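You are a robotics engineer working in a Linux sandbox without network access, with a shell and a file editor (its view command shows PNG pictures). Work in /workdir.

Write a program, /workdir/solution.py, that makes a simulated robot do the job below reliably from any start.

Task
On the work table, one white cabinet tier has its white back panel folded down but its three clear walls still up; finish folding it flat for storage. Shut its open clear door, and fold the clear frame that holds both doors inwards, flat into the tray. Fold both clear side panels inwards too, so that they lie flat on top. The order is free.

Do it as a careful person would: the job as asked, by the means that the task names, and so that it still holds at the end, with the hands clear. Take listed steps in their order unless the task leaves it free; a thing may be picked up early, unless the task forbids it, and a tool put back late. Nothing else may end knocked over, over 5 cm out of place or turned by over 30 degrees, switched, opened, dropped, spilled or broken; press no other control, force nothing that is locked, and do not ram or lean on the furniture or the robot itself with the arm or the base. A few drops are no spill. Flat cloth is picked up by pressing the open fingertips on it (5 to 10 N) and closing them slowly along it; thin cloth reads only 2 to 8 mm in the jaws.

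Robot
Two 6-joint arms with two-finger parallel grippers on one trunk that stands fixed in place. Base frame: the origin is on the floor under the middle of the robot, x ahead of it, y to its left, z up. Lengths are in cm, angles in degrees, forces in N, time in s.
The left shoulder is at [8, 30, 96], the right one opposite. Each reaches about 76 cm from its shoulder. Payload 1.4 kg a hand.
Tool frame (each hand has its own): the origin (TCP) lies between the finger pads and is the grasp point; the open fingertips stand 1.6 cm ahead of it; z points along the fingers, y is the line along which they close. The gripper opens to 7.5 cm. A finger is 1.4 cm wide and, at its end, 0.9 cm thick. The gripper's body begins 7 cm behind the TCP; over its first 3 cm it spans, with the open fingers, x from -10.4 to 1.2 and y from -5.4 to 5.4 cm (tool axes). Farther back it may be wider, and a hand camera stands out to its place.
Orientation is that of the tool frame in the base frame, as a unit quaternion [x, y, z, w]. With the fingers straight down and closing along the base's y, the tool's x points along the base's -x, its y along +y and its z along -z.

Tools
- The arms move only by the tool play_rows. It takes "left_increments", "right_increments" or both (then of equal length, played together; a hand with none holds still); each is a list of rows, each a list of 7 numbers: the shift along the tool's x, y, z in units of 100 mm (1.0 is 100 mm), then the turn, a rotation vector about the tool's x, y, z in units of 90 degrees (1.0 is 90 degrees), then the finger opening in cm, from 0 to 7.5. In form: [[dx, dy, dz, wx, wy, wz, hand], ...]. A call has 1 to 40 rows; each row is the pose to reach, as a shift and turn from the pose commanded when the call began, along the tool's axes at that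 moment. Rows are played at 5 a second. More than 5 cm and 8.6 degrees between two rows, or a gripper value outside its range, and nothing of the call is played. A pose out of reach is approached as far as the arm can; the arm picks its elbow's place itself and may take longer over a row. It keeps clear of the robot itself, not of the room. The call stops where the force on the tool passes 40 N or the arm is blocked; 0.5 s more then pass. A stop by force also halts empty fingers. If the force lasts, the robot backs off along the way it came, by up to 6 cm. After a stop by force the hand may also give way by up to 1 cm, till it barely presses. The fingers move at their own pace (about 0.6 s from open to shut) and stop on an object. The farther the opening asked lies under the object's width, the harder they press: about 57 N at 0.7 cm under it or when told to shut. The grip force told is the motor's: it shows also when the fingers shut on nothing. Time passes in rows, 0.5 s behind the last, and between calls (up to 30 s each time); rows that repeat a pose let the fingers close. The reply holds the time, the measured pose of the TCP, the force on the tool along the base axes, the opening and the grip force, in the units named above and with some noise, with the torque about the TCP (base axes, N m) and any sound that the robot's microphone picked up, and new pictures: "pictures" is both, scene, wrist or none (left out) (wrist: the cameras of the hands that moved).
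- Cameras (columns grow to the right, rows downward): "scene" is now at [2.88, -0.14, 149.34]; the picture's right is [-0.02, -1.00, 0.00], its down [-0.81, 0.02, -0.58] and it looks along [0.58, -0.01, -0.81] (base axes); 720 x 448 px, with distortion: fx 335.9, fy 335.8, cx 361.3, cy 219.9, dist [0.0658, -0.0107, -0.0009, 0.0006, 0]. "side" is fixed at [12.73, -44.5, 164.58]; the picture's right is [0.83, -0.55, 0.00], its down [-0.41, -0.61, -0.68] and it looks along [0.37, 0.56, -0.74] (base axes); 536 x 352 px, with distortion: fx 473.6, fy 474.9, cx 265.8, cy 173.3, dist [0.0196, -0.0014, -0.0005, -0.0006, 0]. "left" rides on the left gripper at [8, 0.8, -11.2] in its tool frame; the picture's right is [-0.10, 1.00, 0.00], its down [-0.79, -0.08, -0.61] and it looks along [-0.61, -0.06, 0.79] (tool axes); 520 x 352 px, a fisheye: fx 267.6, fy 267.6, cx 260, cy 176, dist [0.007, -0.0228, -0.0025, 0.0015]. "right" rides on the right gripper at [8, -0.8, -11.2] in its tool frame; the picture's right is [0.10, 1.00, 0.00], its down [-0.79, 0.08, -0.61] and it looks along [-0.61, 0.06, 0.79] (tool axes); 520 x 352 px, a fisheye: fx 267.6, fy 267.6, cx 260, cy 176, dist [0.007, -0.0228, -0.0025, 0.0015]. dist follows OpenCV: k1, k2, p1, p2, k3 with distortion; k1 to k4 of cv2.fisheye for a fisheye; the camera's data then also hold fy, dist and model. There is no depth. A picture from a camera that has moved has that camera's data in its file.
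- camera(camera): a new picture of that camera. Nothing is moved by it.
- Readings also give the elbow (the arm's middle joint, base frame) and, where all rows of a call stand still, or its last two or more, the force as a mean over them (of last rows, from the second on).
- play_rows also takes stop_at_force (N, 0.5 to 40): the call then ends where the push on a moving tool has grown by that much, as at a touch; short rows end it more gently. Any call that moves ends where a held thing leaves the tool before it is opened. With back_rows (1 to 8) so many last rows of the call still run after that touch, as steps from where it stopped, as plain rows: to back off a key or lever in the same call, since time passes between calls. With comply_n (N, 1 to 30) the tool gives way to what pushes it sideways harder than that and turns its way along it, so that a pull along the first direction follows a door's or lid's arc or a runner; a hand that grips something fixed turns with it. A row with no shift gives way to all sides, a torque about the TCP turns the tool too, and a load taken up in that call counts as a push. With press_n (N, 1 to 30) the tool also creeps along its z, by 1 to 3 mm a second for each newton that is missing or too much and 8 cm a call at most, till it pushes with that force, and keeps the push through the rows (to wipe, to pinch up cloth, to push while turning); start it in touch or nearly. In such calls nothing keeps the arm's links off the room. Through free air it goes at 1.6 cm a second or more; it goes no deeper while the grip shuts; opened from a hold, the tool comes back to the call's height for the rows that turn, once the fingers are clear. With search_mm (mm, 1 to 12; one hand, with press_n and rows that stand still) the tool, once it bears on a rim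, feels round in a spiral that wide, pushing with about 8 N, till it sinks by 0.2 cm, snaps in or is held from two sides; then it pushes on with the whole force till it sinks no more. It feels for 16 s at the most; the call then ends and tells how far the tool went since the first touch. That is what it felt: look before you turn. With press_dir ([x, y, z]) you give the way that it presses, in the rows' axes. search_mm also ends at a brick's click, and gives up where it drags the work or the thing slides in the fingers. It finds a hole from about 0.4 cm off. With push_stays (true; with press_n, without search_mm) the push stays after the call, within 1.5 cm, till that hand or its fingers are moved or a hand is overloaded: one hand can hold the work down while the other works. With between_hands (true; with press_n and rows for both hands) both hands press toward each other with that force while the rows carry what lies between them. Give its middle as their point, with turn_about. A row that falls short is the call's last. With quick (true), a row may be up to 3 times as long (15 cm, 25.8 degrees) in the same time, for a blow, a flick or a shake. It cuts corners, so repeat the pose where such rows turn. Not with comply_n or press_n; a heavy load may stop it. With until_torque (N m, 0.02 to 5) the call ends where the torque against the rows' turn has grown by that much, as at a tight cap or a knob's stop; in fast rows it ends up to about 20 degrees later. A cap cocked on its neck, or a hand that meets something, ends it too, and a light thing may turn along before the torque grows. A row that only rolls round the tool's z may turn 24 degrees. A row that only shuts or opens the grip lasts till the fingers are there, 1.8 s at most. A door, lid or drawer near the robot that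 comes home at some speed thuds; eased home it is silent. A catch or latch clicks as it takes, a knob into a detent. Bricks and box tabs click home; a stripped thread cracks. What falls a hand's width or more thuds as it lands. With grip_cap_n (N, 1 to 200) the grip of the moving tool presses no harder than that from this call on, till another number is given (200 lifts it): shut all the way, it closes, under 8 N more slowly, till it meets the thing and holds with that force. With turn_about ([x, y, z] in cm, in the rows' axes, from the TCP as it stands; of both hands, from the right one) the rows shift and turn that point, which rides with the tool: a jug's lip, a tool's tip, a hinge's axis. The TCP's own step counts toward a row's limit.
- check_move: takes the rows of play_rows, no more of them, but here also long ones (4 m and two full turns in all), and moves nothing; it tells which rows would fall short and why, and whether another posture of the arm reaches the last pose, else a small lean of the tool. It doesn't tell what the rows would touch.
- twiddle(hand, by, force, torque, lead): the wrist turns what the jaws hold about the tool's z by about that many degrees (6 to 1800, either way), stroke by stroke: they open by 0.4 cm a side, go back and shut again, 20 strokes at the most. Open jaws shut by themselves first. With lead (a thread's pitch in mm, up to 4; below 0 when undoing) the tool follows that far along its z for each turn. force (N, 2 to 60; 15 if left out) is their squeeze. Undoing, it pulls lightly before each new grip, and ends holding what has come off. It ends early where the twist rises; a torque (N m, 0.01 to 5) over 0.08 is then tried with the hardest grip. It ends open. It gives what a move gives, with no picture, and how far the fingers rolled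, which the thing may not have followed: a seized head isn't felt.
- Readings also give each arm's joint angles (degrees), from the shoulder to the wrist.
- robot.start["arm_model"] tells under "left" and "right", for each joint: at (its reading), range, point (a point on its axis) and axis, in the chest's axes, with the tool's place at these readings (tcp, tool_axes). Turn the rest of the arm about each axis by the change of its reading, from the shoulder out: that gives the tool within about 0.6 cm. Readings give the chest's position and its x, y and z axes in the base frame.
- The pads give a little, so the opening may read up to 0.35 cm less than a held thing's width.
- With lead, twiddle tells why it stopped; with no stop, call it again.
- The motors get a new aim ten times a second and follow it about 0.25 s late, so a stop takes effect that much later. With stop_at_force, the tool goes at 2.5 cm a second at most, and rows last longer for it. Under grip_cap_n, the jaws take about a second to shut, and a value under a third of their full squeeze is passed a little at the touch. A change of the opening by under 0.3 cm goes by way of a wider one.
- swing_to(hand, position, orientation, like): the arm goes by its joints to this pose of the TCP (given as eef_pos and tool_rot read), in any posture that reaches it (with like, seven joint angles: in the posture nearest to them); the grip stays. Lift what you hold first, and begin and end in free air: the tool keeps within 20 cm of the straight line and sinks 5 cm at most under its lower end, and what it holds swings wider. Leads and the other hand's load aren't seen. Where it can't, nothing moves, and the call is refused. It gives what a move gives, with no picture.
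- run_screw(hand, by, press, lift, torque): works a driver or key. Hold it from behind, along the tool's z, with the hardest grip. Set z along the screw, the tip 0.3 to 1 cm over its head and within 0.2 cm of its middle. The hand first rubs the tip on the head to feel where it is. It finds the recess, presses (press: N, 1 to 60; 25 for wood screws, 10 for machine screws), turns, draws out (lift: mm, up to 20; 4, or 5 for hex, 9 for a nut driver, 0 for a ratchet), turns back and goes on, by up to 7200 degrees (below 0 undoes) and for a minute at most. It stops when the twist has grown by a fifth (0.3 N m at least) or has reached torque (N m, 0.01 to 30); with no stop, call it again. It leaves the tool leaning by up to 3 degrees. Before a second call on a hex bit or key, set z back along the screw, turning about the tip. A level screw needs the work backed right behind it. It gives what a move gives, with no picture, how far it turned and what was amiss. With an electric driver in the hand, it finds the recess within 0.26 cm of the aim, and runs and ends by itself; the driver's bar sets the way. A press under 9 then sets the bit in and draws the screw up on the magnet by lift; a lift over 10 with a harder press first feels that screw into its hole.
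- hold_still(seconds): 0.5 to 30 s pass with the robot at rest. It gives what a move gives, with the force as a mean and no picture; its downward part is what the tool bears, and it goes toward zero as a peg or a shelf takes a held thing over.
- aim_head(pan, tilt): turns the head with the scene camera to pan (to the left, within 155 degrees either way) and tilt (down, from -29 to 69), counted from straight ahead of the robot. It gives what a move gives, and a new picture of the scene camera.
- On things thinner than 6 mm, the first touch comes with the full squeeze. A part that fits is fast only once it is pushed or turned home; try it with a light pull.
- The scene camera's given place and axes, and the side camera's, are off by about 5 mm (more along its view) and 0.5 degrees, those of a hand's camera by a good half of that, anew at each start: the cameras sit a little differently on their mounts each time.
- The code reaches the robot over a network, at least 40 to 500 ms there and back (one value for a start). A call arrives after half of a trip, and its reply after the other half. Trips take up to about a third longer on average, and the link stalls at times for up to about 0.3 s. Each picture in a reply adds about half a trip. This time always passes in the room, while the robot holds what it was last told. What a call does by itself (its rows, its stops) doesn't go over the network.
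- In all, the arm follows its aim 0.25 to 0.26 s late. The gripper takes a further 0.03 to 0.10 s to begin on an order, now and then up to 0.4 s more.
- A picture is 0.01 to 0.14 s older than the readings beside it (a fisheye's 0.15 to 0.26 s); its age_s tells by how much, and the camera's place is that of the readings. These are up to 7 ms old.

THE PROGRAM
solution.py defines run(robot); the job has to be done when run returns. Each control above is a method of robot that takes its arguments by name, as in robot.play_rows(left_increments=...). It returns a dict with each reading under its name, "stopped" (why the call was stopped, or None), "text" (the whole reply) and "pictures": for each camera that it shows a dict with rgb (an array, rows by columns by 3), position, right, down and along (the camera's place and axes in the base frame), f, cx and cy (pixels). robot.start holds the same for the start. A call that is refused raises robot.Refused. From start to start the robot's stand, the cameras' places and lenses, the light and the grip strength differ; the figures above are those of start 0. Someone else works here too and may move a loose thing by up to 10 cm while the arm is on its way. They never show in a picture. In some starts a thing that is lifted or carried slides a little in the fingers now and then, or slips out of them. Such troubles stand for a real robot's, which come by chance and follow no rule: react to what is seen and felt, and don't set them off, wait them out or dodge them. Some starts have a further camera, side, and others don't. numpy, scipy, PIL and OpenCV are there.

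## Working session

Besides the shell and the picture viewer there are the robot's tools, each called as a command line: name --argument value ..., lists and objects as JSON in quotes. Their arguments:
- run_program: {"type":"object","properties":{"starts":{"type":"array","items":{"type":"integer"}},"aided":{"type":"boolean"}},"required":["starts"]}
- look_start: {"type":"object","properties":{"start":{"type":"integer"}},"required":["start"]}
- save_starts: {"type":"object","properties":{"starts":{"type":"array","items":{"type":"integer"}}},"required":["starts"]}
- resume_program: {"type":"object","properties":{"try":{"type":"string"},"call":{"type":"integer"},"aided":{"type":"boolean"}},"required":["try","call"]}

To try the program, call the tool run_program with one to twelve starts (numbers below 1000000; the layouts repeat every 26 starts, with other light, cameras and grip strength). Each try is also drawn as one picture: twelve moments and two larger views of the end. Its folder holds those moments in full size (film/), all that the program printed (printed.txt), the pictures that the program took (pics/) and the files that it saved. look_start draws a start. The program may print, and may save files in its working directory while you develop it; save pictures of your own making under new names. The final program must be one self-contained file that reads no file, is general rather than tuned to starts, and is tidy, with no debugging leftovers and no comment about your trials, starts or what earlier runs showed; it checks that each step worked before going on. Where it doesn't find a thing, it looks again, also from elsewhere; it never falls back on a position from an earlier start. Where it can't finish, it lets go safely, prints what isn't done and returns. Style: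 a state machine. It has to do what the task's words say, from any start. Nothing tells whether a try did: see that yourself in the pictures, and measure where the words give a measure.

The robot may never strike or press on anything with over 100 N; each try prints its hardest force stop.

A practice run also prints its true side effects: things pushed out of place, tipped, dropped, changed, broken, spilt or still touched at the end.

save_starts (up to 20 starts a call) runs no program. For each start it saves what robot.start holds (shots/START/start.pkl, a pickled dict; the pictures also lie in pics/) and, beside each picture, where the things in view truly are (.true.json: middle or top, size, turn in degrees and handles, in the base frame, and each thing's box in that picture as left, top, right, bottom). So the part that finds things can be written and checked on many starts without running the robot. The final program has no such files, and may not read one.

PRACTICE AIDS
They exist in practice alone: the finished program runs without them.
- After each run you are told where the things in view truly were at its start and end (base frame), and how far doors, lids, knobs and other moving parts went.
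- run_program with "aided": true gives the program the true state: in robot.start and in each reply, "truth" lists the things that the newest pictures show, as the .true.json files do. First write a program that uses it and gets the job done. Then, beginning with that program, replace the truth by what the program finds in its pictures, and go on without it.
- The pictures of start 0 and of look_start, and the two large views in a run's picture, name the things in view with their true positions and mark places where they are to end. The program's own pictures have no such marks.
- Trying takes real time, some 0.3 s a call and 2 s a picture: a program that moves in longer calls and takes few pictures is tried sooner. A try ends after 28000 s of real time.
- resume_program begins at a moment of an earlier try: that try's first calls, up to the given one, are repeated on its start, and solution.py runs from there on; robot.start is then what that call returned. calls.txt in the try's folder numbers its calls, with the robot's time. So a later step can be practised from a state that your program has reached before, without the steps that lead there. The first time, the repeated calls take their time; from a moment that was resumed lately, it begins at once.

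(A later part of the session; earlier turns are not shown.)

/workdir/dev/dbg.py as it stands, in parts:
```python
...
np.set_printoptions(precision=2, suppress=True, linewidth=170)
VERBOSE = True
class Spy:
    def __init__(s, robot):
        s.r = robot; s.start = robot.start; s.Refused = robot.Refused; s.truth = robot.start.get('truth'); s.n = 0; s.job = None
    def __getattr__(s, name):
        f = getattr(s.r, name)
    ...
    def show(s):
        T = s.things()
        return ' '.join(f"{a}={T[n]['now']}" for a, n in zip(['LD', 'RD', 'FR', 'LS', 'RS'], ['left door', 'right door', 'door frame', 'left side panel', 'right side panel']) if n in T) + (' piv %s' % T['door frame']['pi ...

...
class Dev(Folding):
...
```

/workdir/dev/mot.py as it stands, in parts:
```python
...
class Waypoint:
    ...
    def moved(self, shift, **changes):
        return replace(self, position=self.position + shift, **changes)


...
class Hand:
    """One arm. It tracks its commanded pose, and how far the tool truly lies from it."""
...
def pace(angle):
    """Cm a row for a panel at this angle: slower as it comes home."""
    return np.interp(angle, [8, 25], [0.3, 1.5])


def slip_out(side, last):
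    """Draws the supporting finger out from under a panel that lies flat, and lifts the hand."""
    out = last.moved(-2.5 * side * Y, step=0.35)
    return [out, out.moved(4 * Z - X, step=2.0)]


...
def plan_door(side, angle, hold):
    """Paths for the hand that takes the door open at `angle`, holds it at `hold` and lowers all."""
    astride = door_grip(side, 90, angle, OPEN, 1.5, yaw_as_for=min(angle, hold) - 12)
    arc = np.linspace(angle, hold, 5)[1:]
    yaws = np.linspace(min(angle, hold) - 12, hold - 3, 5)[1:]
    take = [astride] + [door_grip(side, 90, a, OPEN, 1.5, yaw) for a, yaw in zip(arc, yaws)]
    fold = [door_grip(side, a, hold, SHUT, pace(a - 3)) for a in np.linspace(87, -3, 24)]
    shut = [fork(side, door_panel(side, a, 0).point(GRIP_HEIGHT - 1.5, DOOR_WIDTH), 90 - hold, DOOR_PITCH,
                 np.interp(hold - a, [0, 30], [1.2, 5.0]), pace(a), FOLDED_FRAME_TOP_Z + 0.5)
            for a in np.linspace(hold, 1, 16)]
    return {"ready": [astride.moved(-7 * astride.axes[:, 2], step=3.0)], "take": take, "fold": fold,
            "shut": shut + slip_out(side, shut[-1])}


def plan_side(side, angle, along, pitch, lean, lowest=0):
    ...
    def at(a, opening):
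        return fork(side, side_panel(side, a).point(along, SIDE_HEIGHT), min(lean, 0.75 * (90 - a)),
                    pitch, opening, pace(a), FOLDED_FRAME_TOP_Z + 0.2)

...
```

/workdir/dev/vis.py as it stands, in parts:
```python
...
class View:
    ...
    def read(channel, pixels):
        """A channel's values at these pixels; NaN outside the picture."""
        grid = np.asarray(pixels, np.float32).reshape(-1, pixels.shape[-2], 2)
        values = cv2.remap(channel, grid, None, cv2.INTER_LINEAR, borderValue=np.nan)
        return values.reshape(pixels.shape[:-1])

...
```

run_program --starts '[0,4]' --aided true

```text
start 0: the program ran to its end; ended at 158 s after 64 calls; force stops 0; side effects: none; picture: runs/007_start0/film.png
truly, at the start (base frame, cm): base tier left door middle [42.4, 14.6, 87.1], turned to 50.0 degrees (shut 0.0, open 150.0); base tier door frame middle [50.4, 0.0, 84.6], turned to 90.0 degrees (shut 0.0, open 90.0); base tier left side panel middle [70.5, 23.5, 87.2], turned to 90.0 degrees (shut 0.0, open 90.0); base tier right side panel middle [70.5, -23.5, 87.2], turned to 90.0 degrees (shut 0.0, open 90.0); base tier right door middle [50.4, -10.9, 87.1], turned to 0.0 degrees (shut 0.0, open 150.0); base tier left snap bead middle [70.5, 23.3, 96.7], slid to 0.0 (shut 0.0, open 0.4); base tier front snap bead middle [50.6, 0.0, 96.7], slid to 0.0 (shut 0.0, open 0.4); base tier back snap bead middle [70.7, 0.0, 76.6], slid to 0.0 (shut 0.0, open 0.4)
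truly, at the end (base frame, cm): base tier left door middle [60.9, 11.0, 76.8], turned to -0.0 degrees (shut 0.0, open 150.0); base tier door frame middle [58.3, 0.1, 76.8], turned to -0.0 degrees (shut 0.0, open 90.0); base tier left side panel middle [70.7, 14.2, 77.9], turned to -0.0 degrees (shut 0.0, open 90.0); base tier right side panel middle [70.6, -14.2, 77.9], turned to -0.0 degrees (shut 0.0, open 90.0)
truly, parts that move: base tier left door turns from 0 (shut) to 150 (open) degrees: 50 at the start, -0 to 50 on the way, -0 at the end; base tier door frame turns from 0 (shut) to 90 (open) degrees: 90 at the start, -0 to 90 on the way, -0 at the end; base tier left side panel turns from 0 (shut) to 90 (open) degrees: 90 at the start, -0 to 90 on the way, -0 at the end; base tier right side panel turns from 0 (shut) to 90 (open) degrees: 90 at the start, -0 to 90 on the way, -0 at the end; base tier right door turns from 0 (shut) to 150 (open) degrees: 0 at the start, 0 to 0 on the way, -0 at the end; base tier left snap bead slides from 0 (shut) to 4 (open) mm: 0 at the start, 0 to 0 on the way, 0 at the end; base tier front snap bead slides from 0 (shut) to 4 (open) mm: 0 at the start, 0 to 0 on the way, 0 at the end; base tier back snap bead slides from 0 (shut) to 4 (open) mm: 0 at the start, 0 to 0 on the way, 0 at the end
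.7, -3.6, -1.8] op 6.97  LD=-0.0 RD=-0.0 FR=-0.0 LS=-0.0 RS=90.0 piv [50.5, 0.1]
  #39 l 10 t 104.2 [32.92, 7.46, 100.52] lag [ 0.5 -0.2 -0. ] F [1.2, -0.9, 0.5] op 6.97  LD=-0.0 RD=-0.0 FR=-0.0 LS=-0.0 RS=90.0 piv [50.5, 0.1]
  #40 l 11 t 108.1 [29.42, 32.93, 100.45] lag [-0.  -0.1 -0.1] F [-1.6, -0.9, -0.9] op 0.0  LD=-0.0 FR=-0.0 LS=-0.0 RS=90.0 piv [50.5, 0.1]
  #41 r 3 t 109.7 [29.14, -33.14, 100.25] lag [ 0.  0. -0.] F [-0.5, 0.5, -0.6] op 0.01  LD=-0.0 FR=-0.0 LS=-0.0 RS=90.0 piv [50.5, 0.1]
survey [70.67 -0.   -0.38] sup [0.99 0.76 0.74] {} {-1: 89.5} True | LD=-0.0 FR=-0.0 LS=-0.0 RS=90.0 piv [50.5, 0.1]
  #47 r 9 t 118.6 [51.99, -23.62, 102.35] lag [-0.2 -0.1  0.2] F [-7.4, -2.1, -3.8] op 7.49  LD=-0.0 RD=-0.0 FR=-0.0 LS=-0.0 RS=90.0 piv [50.5, 0.1]
  #49 r 10 t 124.5 [57.2, -22.61, 94.99] lag [-0.  -0.   0.3] F [-7.4, -1.7, -1.4] op 2.48  LD=-0.0 RD=-0.0 FR=-0.0 LS=-0.0 RS=90.0 piv [50.5, 0.1]
  #50 r 3 t 127.7 [57.29, -22.53, 95.0] lag [0.1 0.1 0.3] F [-4.2, -1.7, -0.3] op 0.6  LD=-0.0 RD=-0.0 FR=-0.0 LS=-0.0 RS=87.6 piv [50.5, 0.1]
  #51 r 32 t 135.1 [57.36, -8.59, 81.77] lag [0.  0.4 0.5] F [-2.3, -1.7, 1.2] op 7.01  LD=-0.0 RD=-0.0 FR=-0.0 LS=-0.0 RS=10.3 piv [50.5, 0.1]
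  #52 r 4 t 136.8 [57.29, -8.42, 81.16] lag [0.  0.4 0.8] F [-3.5, -1.5, 2.3] op 7.0  LD=-0.0 RD=-0.0 FR=-0.0 LS=-0.0 RS=8.3 piv [50.5, 0.1]
  #53 r 5 t 138.7 [57.03, -8.12, 81.2] lag [ 0.8 -0.1  0.8] F [8.4, 4.7, 0.8] op 7.0  LD=-0.0 RD=-0.0 FR=-0.0 LS=-0.0 RS=7.7 piv [50.5, 0.1]
  #54 r 5 t 140.7 [56.59, -7.83, 81.24] lag [ 1.4 -0.6  0.9] F [7.9, 3.3, -0.1] op 7.0  LD=-0.0 RD=-0.0 FR=-0.0 LS=-0.0 RS=6.9 piv [50.5, 0.1]
  #55 r 8 t 143.3 [55.51, -4.85, 81.25] lag [ 0.3 -0.1  0.9] F [-4.6, -3.6, 2.0] op 7.04 ['heard: thud'] LD=-0.0 RD=-0.0 FR=-0.0 LS=-0.0 RS=-0.0 piv [50.5, 0.1]
  #56 r 3 t 144.8 [54.2, -5.04, 83.49] lag [-0.  -0.3 -0.9] F [3.0, 2.4, -2.6] op 7.04  LD=-0.0 RD=-0.0 FR=-0.0 LS=-0.0 RS=-0.0 piv [50.5, 0.1]
  #58 l 3 t 147.8 [29.38, 33.11, 100.48] lag [ 0.1 -0.1  0.2] F [-0.2, -1.8, -0.5] op 0.0  LD=-0.0 RD=-0.0 FR=-0.0 LS=-0.0 RS=-0.0 piv [50.5, 0.1]
  #59 r 10 t 150.7 [32.23, -7.49, 100.29] lag [0.3 0.2 0.1] F [2.6, 3.6, 2.3] op 7.04  LD=-0.0 RD=-0.0 FR=-0.0 LS=-0.0 RS=-0.0 piv [50.5, 0.1]
  #60 r 11 t 154.6 [28.89, -33.13, 100.08] lag [-0.1  0.1 -0.1] F [-1.8, 0.6, -1.8] op 0.01  LD=-0.0 FR=-0.0 LS=-0.0 RS=-0.0 piv [50.5, 0.1]
survey [70.61 -0.01 -0.4 ] sup [1.   0.76 0.74] {} {} True | LD=-0.0 FR=-0.0 LS=-0.0 RS=-0.0 piv [50.5, 0.1]
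The tier is folded flat.

start 4: the program ran to its end; ended at 147 s after 63 calls; force stops 0; side effects: none; picture: runs/007_start4/film.png
truly, at the start (base frame, cm): base tier left door middle [37.4, 9.6, 87.1], turned to 50.0 degrees (shut 0.0, open 150.0); base tier door frame middle [45.4, -5.0, 84.6], turned to 90.0 degrees (shut 0.0, open 90.0); base tier left side panel middle [65.5, 18.5, 87.2], turned to 90.0 degrees (shut 0.0, open 90.0); base tier right side panel middle [65.5, -28.5, 87.2], turned to 90.0 degrees (shut 0.0, open 90.0); base tier right door middle [45.4, -15.9, 87.1], turned to 0.0 degrees (shut 0.0, open 150.0); base tier left snap bead middle [65.5, 18.3, 96.7], slid to 0.0 (shut 0.0, open 0.4); base tier front snap bead middle [45.6, -5.0, 96.7], slid to 0.0 (shut 0.0, open 0.4); base tier right snap bead middle [65.5, -28.3, 96.7], slid to 0.0 (shut 0.0, open 0.4); next tier right door middle [81.2, 41.1, 76.8], turned to -0.0 degrees (shut 0.0, open 150.0); base tier back snap bead middle [65.7, -5.0, 76.6], slid to 0.0 (shut 0.0, open 0.4); base tier middle [65.5, -5.0, 76.9], turned -90.0 degrees
truly, at the end (base frame, cm): base tier left door middle [55.6, 6.0, 76.8], turned to -0.0 degrees (shut 0.0, open 150.0); base tier door frame middle [53.1, -4.9, 76.8], turned to -0.0 degrees (shut 0.0, open 90.0); base tier left side panel middle [65.4, 9.3, 77.9], turned to -0.0 degrees (shut 0.0, open 90.0); base tier right side panel middle [65.4, -19.2, 77.9], turned to -0.0 degrees (shut 0.0, open 90.0); base tier right door middle [55.6, -15.8, 76.8], turned to -0.0 degrees (shut 0.0, open 150.0)
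truly, parts that move: base tier left door turns from 0 (shut) to 150 (open) degrees: 50 at the start, -0 to 50 on the way, -0 at the end; base tier door frame turns from 0 (shut) to 90 (open) degrees: 90 at the start, -0 to 90 on the way, -0 at the end; base tier left side panel turns from 0 (shut) to 90 (open) degrees: 90 at the start, -0 to 90 on the way, -0 at the end; base tier right side panel turns from 0 (shut) to 90 (open) degrees: 90 at the start, -0 to 90 on the way, -0 at the end; base tier right door turns from 0 (shut) to 150 (open) degrees: 0 at the start, 0 to 0 on the way, -0 at the end; base tier left snap bead slides from 0 (shut) to 4 (open) mm: 0 at the start, 0 to 0 on the way, 0 at the end; base tier front snap bead slides from 0 (shut) to 4 (open) mm: 0 at the start, 0 to 0 on the way, 0 at the end; base tier right snap bead slides from 0 (shut) to 4 (open) mm: 0 at the start, 0 to 0 on the way, 0 at the end
 RS=90.0 piv [45.3, -4.9]
  #38 l 8 t 97.1 [32.33, 2.26, 100.26] lag [0.5 0.2 0.3] F [3.6, -4.1, 2.8] op 7.04  LD=-0.0 RD=-0.0 FR=-0.0 LS=-0.0 RS=90.0 piv [45.3, -4.9]
  #39 l 13 t 101.3 [28.67, 32.36, 99.62] lag [-0.1 -0.2 -0.4] F [-1.2, -1.2, -2.3] op 0.0  LD=-0.0 RD=-0.0 FR=-0.0 LS=-0.0 RS=90.0 piv [45.3, -4.9]
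  #40 r 3 t 102.7 [28.96, -32.72, 100.03] lag [-0.2  0.2 -0. ] F [-2.1, 2.3, -1.2] op 0.0  LD=-0.0 RD=-0.0 FR=-0.0 LS=-0.0 RS=90.0 piv [45.3, -4.9]
survey [65.92 -5.12 -0.35] sup [0.99 0.73 0.77] {} {-1: 89.0} True | LD=-0.0 RD=-0.0 FR=-0.0 LS=-0.0 RS=90.0 piv [45.3, -4.9]
  #46 r 7 t 110.7 [47.48, -28.06, 102.04] lag [-0.3  0.  -0.1] F [-6.3, -1.1, -4.2] op 7.46  LD=-0.0 RD=-0.0 FR=-0.0 LS=-0.0 RS=90.0 piv [45.3, -4.9]
  #48 r 10 t 116.4 [52.86, -27.36, 95.07] lag [ 0.1 -0.1  0.4] F [0.2, 0.0, 1.6] op 2.49  LD=-0.0 RD=-0.0 FR=-0.0 LS=-0.0 RS=89.8 piv [45.3, -4.9]
  #49 r 3 t 118.8 [52.83, -27.64, 95.06] lag [ 0.  -0.4  0.4] F [-2.3, -1.8, -0.1] op 0.61  LD=-0.0 RD=-0.0 FR=-0.0 LS=-0.0 RS=87.9 piv [45.3, -4.9]
  #50 r 32 t 126.0 [52.96, -13.37, 81.52] lag [0.1 0.4 0.3] F [-2.5, -0.3, 1.1] op 6.99  LD=-0.0 RD=-0.0 FR=-0.0 LS=-0.0 RS=9.3 piv [45.3, -4.9]
  #51 r 4 t 127.7 [52.89, -13.24, 80.75] lag [0.1 0.3 0.4] F [-3.4, -2.7, 1.3] op 6.98  LD=-0.0 RD=-0.0 FR=-0.0 LS=-0.0 RS=6.9 piv [45.3, -4.9]
  #52 r 5 t 129.5 [52.45, -12.7, 80.78] lag [0.7 0.1 0.4] F [1.6, -0.7, 0.6] op 6.98  LD=-0.0 RD=-0.0 FR=-0.0 LS=-0.0 RS=5.1 piv [45.3, -4.9]
  #53 r 5 t 131.3 [51.76, -11.99, 80.78] lag [1.  0.  0.4] F [5.6, 1.7, -1.0] op 6.96  LD=-0.0 RD=-0.0 FR=-0.0 LS=-0.0 RS=2.3 piv [45.3, -4.9]
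  #54 r 8 t 133.7 [50.84, -9.79, 80.86] lag [ 0.1 -0.3  0.5] F [-3.5, -5.1, 0.7] op 6.98 ['heard: thud'] LD=-0.0 RD=-0.0 FR=-0.0 LS=-0.0 RS=-0.0 piv [45.3, -4.9]
  #55 r 3 t 135.2 [49.63, -9.7, 83.68] lag [-0.1 -0.2 -0.7] F [2.0, 1.6, -2.4] op 6.98  LD=-0.0 RD=-0.0 FR=-0.0 LS=-0.0 RS=-0.0 piv [45.3, -4.9]
  #57 l 3 t 137.9 [28.68, 32.7, 99.95] lag [-0.1 -0.2 -0.4] F [-1.6, -1.7, -1.8] op 0.0  LD=-0.0 RD=-0.0 FR=-0.0 LS=-0.0 RS=-0.0 piv [45.3, -4.9]
  #58 r 8 t 140.3 [32.66, -12.25, 100.22] lag [0.4 0.3 0.1] F [2.7, -0.4, -0.6] op 6.98  LD=-0.0 RD=-0.0 FR=-0.0 LS=-0.0 RS=-0.0 piv [45.3, -4.9]
  #59 r 9 t 143.7 [29.2, -33.02, 100.04] lag [-0.1 -0.1 -0.1] F [-1.1, 0.2, -1.9] op 0.01  LD=-0.0 RD=-0.0 FR=-0.0 LS=-0.0 RS=-0.0 piv [45.3, -4.9]
survey [65.9  -5.06 -0.31] sup [1.   0.73 0.77] {} {} True | LD=-0.0 RD=-0.0 FR=-0.0 LS=-0.0 RS=-0.0 piv [45.3, -4.9]
The tier is folded flat.
```

```bash
cd /workdir; for r in 007_start0 007_start4; do head -22 runs/$r/printed.txt | sed 's/RD=-0.0 //; s/RD=0.0 //' | cut -c1-200; done
```

```text
survey [70.47  0.04 -0.03] sup [0.97 0.73 0.77] {1: 50.5} {1: 90.0, -1: 90.0} False | LD=50.0 FR=90.0 LS=90.0 RS=90.0 piv [50.4, 0.0]
  #11 r 14 t 23.4 [32.08, 3.62, 85.65] lag [-0.2 -0.3 -0.1] F [-1.7, -1.2, 4.2] op 7.48  LD=50.0 FR=90.0 LS=90.0 RS=90.0 piv [50.4, 0.0]
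  #13 r 9 t 28.4 [36.89, 8.37, 83.6] lag [ 0.1 -0.1  0.2] F [-1.1, -1.6, 1.4] op 7.48  LD=50.0 FR=90.0 LS=90.0 RS=90.0 piv [50.4, 0.0]
  #14 r 3 t 34.8 [36.89, 8.22, 83.39] lag [ 0.1 -0.2  0. ] F [-1.3, -1.8, 1.7] op 0.45  LD=45.5 FR=90.0 LS=90.0 RS=90.0 piv [50.4, 0.0]
  #15 r 28 t 41.4 [54.32, 8.82, 92.17] lag [-0.4  0.4  0.6] F [-4.3, -2.7, -0.6] op 0.46  LD=48.1 FR=14.2 LS=90.0 RS=90.0 piv [50.5, 0.1]
  #16 r 12 t 44.7 [57.45, 8.86, 91.24] lag [-0.1  0.4  0.8] F [-11.2, -5.9, -0.5] op 0.48  LD=48.3 FR=2.4 LS=90.0 RS=90.0 piv [50.5, 0.1]
  #17 r 40 t 53.6 [54.08, -0.05, 80.52] lag [0.2 0.7 0.2] F [3.4, 3.5, -1.7] op 4.97 ['heard: thud, click'] LD=-0.0 FR=-0.0 LS=90.0 RS=90.0 piv [50.5, 0.1]
  #18 r 6 t 55.8 [52.95, -1.65, 83.97] lag [ 0.1  0.1 -0.4] F [4.7, 2.5, -2.1] op 4.97  LD=-0.0 FR=-0.0 LS=90.0 RS=90.0 piv [50.5, 0.1]
  #20 l 3 t 58.7 [29.12, 33.06, 100.04] lag [-0.3  0.  -0.3] F [0.4, -0.7, -0.8] op 0.03  LD=-0.0 FR=-0.0 LS=90.0 RS=90.0 piv [50.5, 0.1]
  #21 r 9 t 61.4 [32.06, -4.71, 99.59] lag [-0.1  0.  -0.7] F [-0.4, -0.9, -4.3] op 4.97  LD=-0.0 FR=-0.0 LS=90.0 RS=90.0 piv [50.5, 0.1]
  #22 r 12 t 65.5 [29.07, -33.05, 100.11] lag [-0.1  0.  -0.1] F [-1.4, -0.3, -2.2] op 0.01  LD=-0.0 FR=-0.0 LS=90.0 RS=90.0 piv [50.5, 0.1]
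survey [70.67 -0.03 -0.34] sup [0.99 0.75 0.74] {} {1: 90.5, -1: 89.5} True | LD=-0.0 FR=-0.0 LS=90.0 RS=90.0 piv [50.5, 0.1]
  #28 l 9 t 74.4 [52.54, 23.83, 102.45] lag [-0.5  0.2 -0.1] F [-2.3, 0.8, -0.9] op 7.5  LD=-0.0 FR=-0.0 LS=90.0 RS=90.0 piv [50.5, 0.1]
  #30 l 10 t 80.3 [57.85, 22.76, 95.59] lag [-0.2  0.1  0.5] F [-3.7, 0.5, 0.2] op 2.51  LD=-0.0 FR=-0.0 LS=90.0 RS=90.0 piv [50.5, 0.1]
  #31 l 3 t 82.8 [57.84, 22.98, 95.45] lag [-0.2  0.3  0.3] F [-0.4, 0.0, 0.8] op 0.6  LD=-0.0 FR=-0.0 LS=89.0 RS=90.0 piv [50.5, 0.1]
  #32 l 32 t 90.1 [57.86, 8.63, 81.95] lag [-0.1 -0.3  0.3] F [-8.1, 7.8, 1.8] op 6.97  LD=-0.0 FR=-0.0 LS=10.4 RS=90.0 piv [50.5, 0.1]
  #33 l 4 t 91.9 [57.84, 8.48, 81.3] lag [-0.  -0.3  0.5] F [-5.2, 4.2, 1.7] op 6.97  LD=-0.0 FR=-0.0 LS=8.3 RS=90.0 piv [50.5, 0.1]
  #34 l 5 t 93.8 [57.45, 7.93, 81.32] lag [ 0.6 -0.   0.6] F [3.8, -0.5, 1.3] op 6.97  LD=-0.0 FR=-0.0 LS=7.4 RS=90.0 piv [50.5, 0.1]
  #35 l 5 t 95.8 [57.02, 7.67, 81.32] lag [1.2 0.5 0.6] F [8.6, -4.8, 1.1] op 6.96  LD=-0.0 FR=-0.0 LS=6.5 RS=90.0 piv [50.5, 0.1]
  #36 l 8 t 98.4 [55.85, 4.94, 81.37] lag [0.1 0.2 0.6] F [-5.3, 6.1, 1.3] op 6.97 ['heard: thud'] LD=-0.0 FR=-0.0 LS=-0.0 RS=90.0 piv [50.5, 0.1]
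  #37 l 3 t 99.9 [54.86, 4.94, 84.09] lag [ 0.1  0.2 -0.7] F [4.7, -3.6, -1.8] op 6.97  LD=-0.0 FR=-0.0 LS=-0.0 RS=90.0 piv [50.5, 0.1]
  #39 l 10 t 104.2 [32.92, 7.46, 100.52] lag [ 0.5 -0.2 -0. ] F [1.2, -0.9, 0.5] op 6.97  LD=-0.0 FR=-0.0 LS=-0.0 RS=90.0 piv [50.5, 0.1]
survey [65.98 -5.2  -0.31] sup [0.97 0.72 0.77] {1: 50.5} {1: 89.0, -1: 89.0} False | LD=50.0 FR=90.0 LS=90.0 RS=90.0 piv [45.4, -5.0]
  #10 r 12 t 20.0 [27.5, -1.11, 85.68] lag [-0.  -0.3 -0.1] F [0.4, -3.1, 4.6] op 7.49  LD=50.0 FR=90.0 LS=90.0 RS=90.0 piv [45.4, -5.0]
  #12 r 9 t 24.8 [32.12, 3.66, 83.4] lag [ 0. -0.  0.] F [0.0, -1.4, -1.2] op 7.49  LD=50.0 FR=90.0 LS=90.0 RS=90.0 piv [45.4, -5.0]
  #13 r 3 t 31.1 [32.57, 3.2, 83.42] lag [ 0.5 -0.5  0. ] F [0.7, 0.3, 1.9] op 0.45  LD=44.2 FR=89.9 LS=90.0 RS=90.0 piv [45.4, -4.9]
  #14 r 28 t 37.6 [49.23, 3.74, 91.64] lag [-0.8  0.1  0. ] F [-5.4, -2.6, 0.6] op 0.51  LD=47.4 FR=16.4 LS=90.0 RS=90.0 piv [45.3, -4.9]
  #15 r 12 t 40.8 [52.4, 3.83, 90.77] lag [-0.5  0.2  0.3] F [-1.5, -0.4, -0.3] op 0.5  LD=47.9 FR=4.0 LS=90.0 RS=90.0 piv [45.3, -4.9]
  #16 r 40 t 49.6 [49.29, -5.21, 80.27] lag [ 0.1  0.4 -0.1] F [6.3, 4.0, -3.9] op 5.04 ['heard: thud, click'] LD=-0.0 FR=-0.0 LS=90.0 RS=90.0 piv [45.3, -4.9]
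  #17 r 6 t 51.6 [48.23, -6.42, 84.05] lag [ 0.1  0.1 -0.3] F [6.1, 2.6, -3.8] op 5.04  LD=-0.0 FR=-0.0 LS=90.0 RS=90.0 piv [45.3, -4.9]
  #19 l 3 t 54.3 [28.65, 32.77, 100.06] lag [-0.1  0.2 -0.1] F [-1.1, -1.7, -2.2] op 0.0  LD=-0.0 FR=-0.0 LS=90.0 RS=90.0 piv [45.3, -4.9]
  #20 r 8 t 56.8 [31.88, -9.64, 99.78] lag [-0.  -0.1 -0.5] F [1.1, 0.2, -2.8] op 5.04  LD=-0.0 FR=-0.0 LS=90.0 RS=90.0 piv [45.3, -4.9]
  #21 r 10 t 60.4 [28.78, -32.55, 100.32] lag [-0.1  0.2  0. ] F [-1.2, 0.7, -1.6] op 0.0  LD=-0.0 FR=-0.0 LS=90.0 RS=90.0 piv [45.3, -4.9]
survey [65.96 -5.17 -0.34] sup [0.99 0.73 0.77] {} {1: 89.0, -1: 89.0} True | LD=-0.0 FR=-0.0 LS=90.0 RS=90.0 piv [45.3, -4.9]
  #27 l 9 t 68.3 [47.24, 17.72, 102.04] lag [-0.4  0.   0.1] F [1.1, 0.9, 0.4] op 7.48  LD=-0.0 FR=-0.0 LS=90.0 RS=90.0 piv [45.3, -4.9]
  #29 l 10 t 73.9 [52.49, 17.52, 94.92] lag [-0.2  0.8  0.4] F [-3.2, 2.4, -0.5] op 2.5  LD=-0.0 FR=-0.0 LS=89.3 RS=90.0 piv [45.3, -4.9]
  #30 l 3 t 77.0 [52.49, 17.61, 94.92] lag [-0.2  0.8  0.4] F [-1.8, 3.0, 0.6] op 0.57  LD=-0.0 FR=-0.0 LS=86.7 RS=90.0 piv [45.3, -4.9]
  #31 l 32 t 84.3 [52.63, 3.07, 81.56] lag [ 0.1 -0.2  0.4] F [-3.5, 4.0, -0.9] op 7.06  LD=-0.0 FR=-0.0 LS=6.7 RS=90.0 piv [45.3, -4.9]
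  #32 l 4 t 85.9 [52.54, 2.81, 80.63] lag [ 0.1 -0.3  0.4] F [-0.6, 0.9, 0.3] op 7.04  LD=-0.0 FR=-0.0 LS=3.1 RS=90.0 piv [45.3, -4.9]
  #33 l 5 t 87.7 [51.73, 2.09, 80.52] lag [ 0.3 -0.2  0.3] F [-2.5, 4.7, 0.6] op 7.04 ['heard: thud'] LD=-0.0 FR=-0.0 LS=-0.0 RS=90.0 piv [45.3, -4.9]
  #34 l 5 t 89.5 [50.77, 1.44, 80.55] lag [ 0.4 -0.1  0.3] F [-0.5, 0.5, -0.6] op 7.04  LD=-0.0 FR=-0.0 LS=-0.0 RS=90.0 piv [45.3, -4.9]
  #35 l 8 t 91.9 [50.54, -1.03, 80.58] lag [ 0.1 -0.1  0.4] F [-4.5, 6.5, 1.3] op 7.04  LD=-0.0 FR=-0.0 LS=-0.0 RS=90.0 piv [45.3, -4.9]
  #36 l 3 t 93.3 [49.4, -0.76, 83.35] lag [ 0.   0.2 -0.9] F [5.3, -5.3, -0.9] op 7.04  LD=-0.0 FR=-0.0 LS=-0.0 RS=90.0 piv [45.3, -4.9]
  #38 l 8 t 97.1 [32.33, 2.26, 100.26] lag [0.5 0.2 0.3] F [3.6, -4.1, 2.8] op 7.04  LD=-0.0 FR=-0.0 LS=-0.0 RS=90.0 piv [45.3, -4.9]
```

View /workdir/runs/007_start0/film.png

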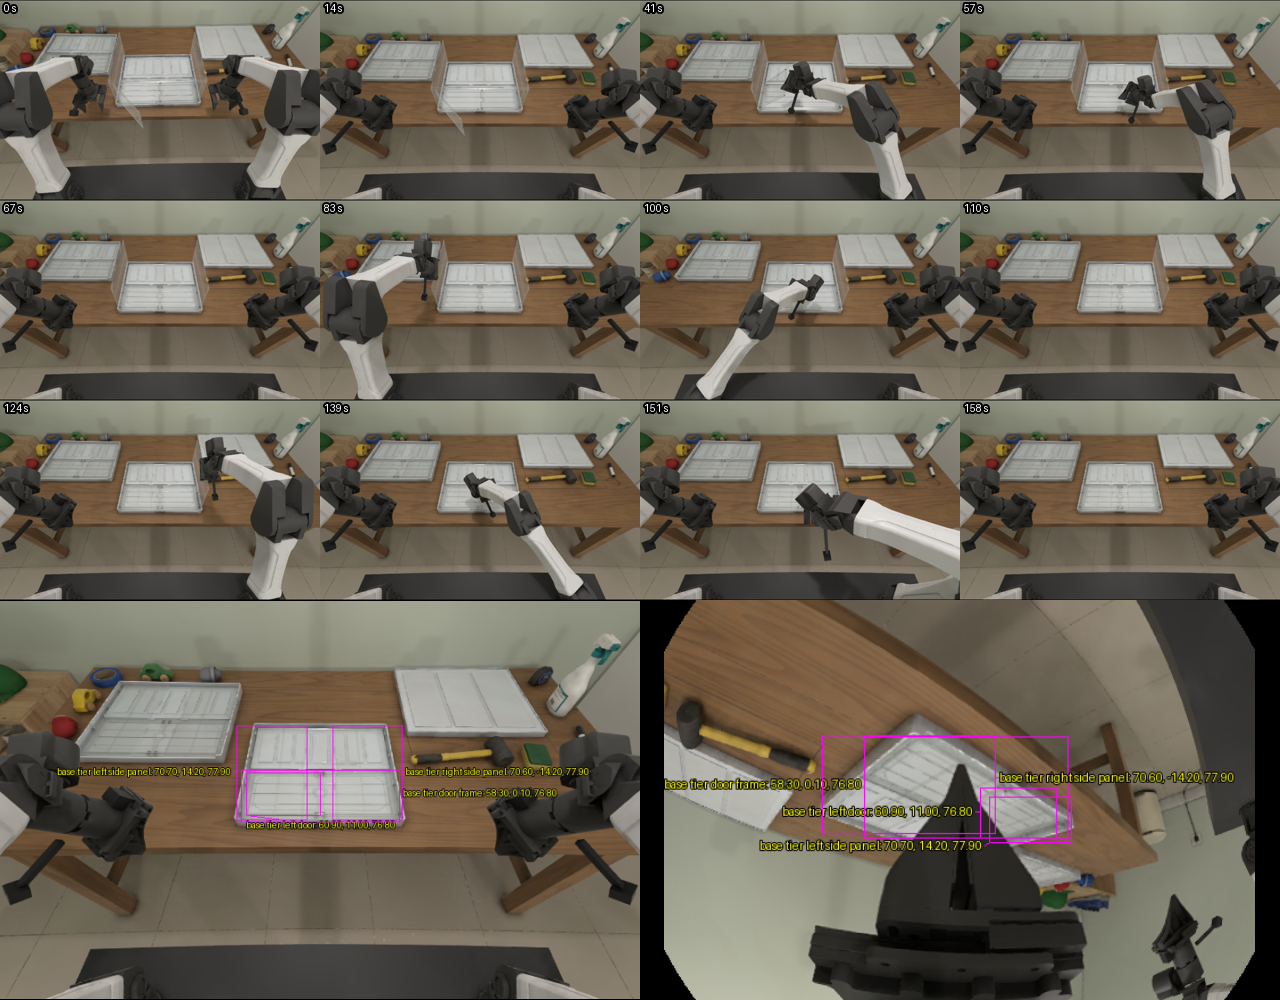

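```bash
cd /workdir/dev; python3 - <<'E'
s=open('mot.py').read()
s=s.replace("np.linspace(87, -3, 24)","np.linspace(87, -7, 25)")
s=s.replace("FOLDED_FRAME_TOP_Z + 0.2)","FOLDED_FRAME_TOP_Z + 0.7)").replace("FOLDED_FRAME_TOP_Z + 0.5)","FOLDED_FRAME_TOP_Z + 0.7)")
s=s.replace("last.moved(-2.5 * side * Y, step=0.35)","last.moved(-2.7 * side * Y, step=0.15)")
s=s.replace("np.interp(angle, [8, 25], [0.3, 1.5])","np.interp(angle, [3, 8, 25], [0.2, 0.3, 1.5])")
open('mot.py','w').write(s)
s=open('dbg.py').read()
s=s.replace("VERBOSE = True\n","VERBOSE = True\nimport builtins\ndef dprint(*a):\n    with open('dev.txt','a') as f: builtins.print(*a,file=f)\n").replace(" print("," dprint(")
s=s.replace("def dprint(*a):\n    with open('dev.txt','a') as f: builtins.print","def dprint(*a):\n    with open('dev.txt','a') as f: builtins.print")
open('dbg.py','w').write(s)
E
cat > e5.py <<'E'
def run(robot):
    robot=Spy(robot); job=Dev(robot); robot.job=job; job.use_truth=True; robot.peek=False
    follow=Hand.follow
    def fine(self,path,**o):
        if len(path)>20:
            n=len(path)
            if path[-1].opening==0: parts=[path]
            elif path[-1].opening==5: parts=[path[:2],path[2:]]
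            else:
                a,b=path[-3],path[-2]
                parts=[path[:-2]]+[[replace(b,position=a.position+s*(b.position-a.position))] for s in (.25,.5,.75,1)]+[path[-1:]]
            for p in parts:
                robot.peek=False; follow(self,p,**o); robot.camera(camera='scene'); dprint('       ',robot.show())
        else: follow(self,path,**o)
    Hand.follow=fine
    job.run()
E
cd ..; cat dev/vis.py dev/mot.py dev/job.py dev/dbg.py dev/e5.py > solution.py; python3 -c "import solution"
```

```text
(no output)
```

run_program --starts '[2,7,33]' --aided true

```text
start 2: the program ran to its end; ended at 162 s after 78 calls; force stops 0; side effects: none; picture: runs/008_start2/film.png
truly, at the start (base frame, cm): base tier left door middle [37.4, 14.6, 87.1], turned to 50.0 degrees (shut 0.0, open 150.0); base tier door frame middle [45.4, 0.0, 84.6], turned to 90.0 degrees (shut 0.0, open 90.0); base tier left side panel middle [65.5, 23.5, 87.2], turned to 90.0 degrees (shut 0.0, open 90.0); base tier right side panel middle [65.5, -23.5, 87.2], turned to 90.0 degrees (shut 0.0, open 90.0); base tier right door middle [45.4, -10.9, 87.1], turned to 0.0 degrees (shut 0.0, open 150.0); base tier front snap bead middle [45.6, 0.0, 96.7], slid to 0.0 (shut 0.0, open 0.4); base tier right snap bead middle [65.5, -23.3, 96.7], slid to 0.0 (shut 0.0, open 0.4); base tier left snap bead middle [65.5, 23.3, 96.7], slid to 0.0 (shut 0.0, open 0.4)
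truly, at the end (base frame, cm): base tier left door middle [56.1, 11.3, 76.8], turned to -0.0 degrees (shut 0.0, open 150.0); base tier door frame middle [53.5, 0.5, 76.8], turned to -0.0 degrees (shut 0.0, open 90.0); base tier left side panel middle [65.9, 14.6, 77.9], turned to -0.0 degrees (shut 0.0, open 90.0); base tier right side panel middle [65.6, -13.9, 77.9], turned to -0.0 degrees (shut 0.0, open 90.0); base tier right door middle [55.8, -10.5, 76.8], turned to -0.0 degrees (shut 0.0, open 150.0)
truly, parts that move: base tier left door turns from 0 (shut) to 150 (open) degrees: 50 at the start, -0 to 50 on the way, -0 at the end; base tier door frame turns from 0 (shut) to 90 (open) degrees: 90 at the start, -0 to 90 on the way, -0 at the end; base tier left side panel turns from 0 (shut) to 90 (open) degrees: 90 at the start, -0 to 90 on the way, -0 at the end; base tier right side panel turns from 0 (shut) to 90 (open) degrees: 90 at the start, -0 to 90 on the way, -0 at the end; base tier right door turns from 0 (shut) to 150 (open) degrees: 0 at the start, 0 to 0 on the way, -0 at the end; base tier front snap bead slides from 0 (shut) to 4 (open) mm: 0 at the start, 0 to 0 on the way, 0 at the end; base tier right snap bead slides from 0 (shut) to 4 (open) mm: 0 at the start, 0 to 0 on the way, 0 at the end; base tier left snap bead slides from 0 (shut) to 4 (open) mm: 0 at the start, 0 to 0 on the way, 0 at the end
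The tier is folded flat.

start 7: the program ran to its end; ended at 159 s after 79 calls; force stops 0; side effects: none; picture: runs/008_start7/film.png
truly, at the start (base frame, cm): base tier left door middle [37.4, 9.6, 87.1], turned to 50.0 degrees (shut 0.0, open 150.0); base tier door frame middle [45.4, -5.0, 84.6], turned to 90.0 degrees (shut 0.0, open 90.0); base tier left side panel middle [65.5, 18.5, 87.2], turned to 90.0 degrees (shut 0.0, open 90.0); base tier right side panel middle [65.5, -28.5, 87.2], turned to 90.0 degrees (shut 0.0, open 90.0); base tier right door middle [45.4, -15.9, 87.1], turned to 0.0 degrees (shut 0.0, open 150.0); base tier left snap bead middle [65.5, 18.3, 96.7], slid to 0.0 (shut 0.0, open 0.4); base tier front snap bead middle [45.6, -5.0, 96.7], slid to 0.0 (shut 0.0, open 0.4); next tier right door middle [81.2, 41.1, 76.8], turned to -0.0 degrees (shut 0.0, open 150.0); base tier back snap bead middle [65.7, -5.0, 76.6], slid to 0.0 (shut 0.0, open 0.4)
truly, at the end (base frame, cm): base tier left door middle [55.6, 5.6, 76.8], turned to -0.0 degrees (shut 0.0, open 150.0); base tier door frame middle [53.2, -5.3, 76.8], turned to -0.0 degrees (shut 0.0, open 90.0); base tier left side panel middle [65.4, 9.0, 77.9], turned to -0.0 degrees (shut 0.0, open 90.0); base tier right side panel middle [65.5, -19.5, 77.9], turned to -0.0 degrees (shut 0.0, open 90.0); base tier right door middle [55.7, -16.2, 76.8], turned to -0.0 degrees (shut 0.0, open 150.0)
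truly, parts that move: base tier left door turns from 0 (shut) to 150 (open) degrees: 50 at the start, -0 to 50 on the way, -0 at the end; base tier door frame turns from 0 (shut) to 90 (open) degrees: 90 at the start, -0 to 90 on the way, -0 at the end; base tier left side panel turns from 0 (shut) to 90 (open) degrees: 90 at the start, -0 to 90 on the way, -0 at the end; base tier right side panel turns from 0 (shut) to 90 (open) degrees: 90 at the start, -0 to 90 on the way, -0 at the end; base tier right door turns from 0 (shut) to 150 (open) degrees: 0 at the start, 0 to 0 on the way, -0 at the end; base tier left snap bead slides from 0 (shut) to 4 (open) mm: 0 at the start, 0 to 0 on the way, 0 at the end; base tier front snap bead slides from 0 (shut) to 4 (open) mm: 0 at the start, 0 to 0 on the way, 0 at the end; next tier right door turns from 0 (shut) to 150 (open) degrees: -0 at the start, -0 to -0 on the way, -0 at the end
The tier is folded flat.

start 33: the program ran to its end; ended at 165 s after 79 calls; force stops 0; side effects: none; picture: runs/008_start33/film.png
truly, at the start (base frame, cm): base tier left door middle [37.4, 9.6, 87.1], turned to 50.0 degrees (shut 0.0, open 150.0); base tier door frame middle [45.4, -5.0, 84.6], turned to 90.0 degrees (shut 0.0, open 90.0); base tier left side panel middle [65.5, 18.5, 87.2], turned to 90.0 degrees (shut 0.0, open 90.0); base tier right side panel middle [65.5, -28.5, 87.2], turned to 90.0 degrees (shut 0.0, open 90.0); base tier right door middle [45.4, -15.9, 87.1], turned to 0.0 degrees (shut 0.0, open 150.0); base tier left snap bead middle [65.5, 18.3, 96.7], slid to 0.0 (shut 0.0, open 0.4); base tier front snap bead middle [45.6, -5.0, 96.7], slid to 0.0 (shut 0.0, open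 0.4); next tier right door middle [81.2, 41.1, 76.8], turned to -0.0 degrees (shut 0.0, open 150.0); base tier back snap bead middle [65.7, -5.0, 76.6], slid to 0.0 (shut 0.0, open 0.4)
truly, at the end (base frame, cm): base tier left door middle [55.5, 5.9, 76.8], turned to -0.0 degrees (shut 0.0, open 150.0); base tier door frame middle [53.0, -5.0, 76.8], turned to -0.0 degrees (shut 0.0, open 90.0); base tier left side panel middle [65.3, 9.2, 77.9], turned to -0.0 degrees (shut 0.0, open 90.0); base tier right side panel middle [65.3, -19.3, 77.9], turned to -0.0 degrees (shut 0.0, open 90.0); base tier right door middle [55.5, -15.9, 76.8], turned to -0.0 degrees (shut 0.0, open 150.0)
truly, parts that move: base tier left door turns from 0 (shut) to 150 (open) degrees: 50 at the start, -0 to 50 on the way, -0 at the end; base tier door frame turns from 0 (shut) to 90 (open) degrees: 90 at the start, -0 to 90 on the way, -0 at the end; base tier left side panel turns from 0 (shut) to 90 (open) degrees: 90 at the start, -0 to 90 on the way, -0 at the end; base tier right side panel turns from 0 (shut) to 90 (open) degrees: 90 at the start, -0 to 90 on the way, -0 at the end; base tier right door turns from 0 (shut) to 150 (open) degrees: 0 at the start, 0 to 0 on the way, -0 at the end; base tier left snap bead slides from 0 (shut) to 4 (open) mm: 0 at the start, 0 to 0 on the way, 0 at the end; base tier front snap bead slides from 0 (shut) to 4 (open) mm: 0 at the start, 0 to 0 on the way, 0 at the end; next tier right door turns from 0 (shut) to 150 (open) degrees: -0 at the start, -0 to -0 on the way, -0 at the end
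The tier is folded flat.
```

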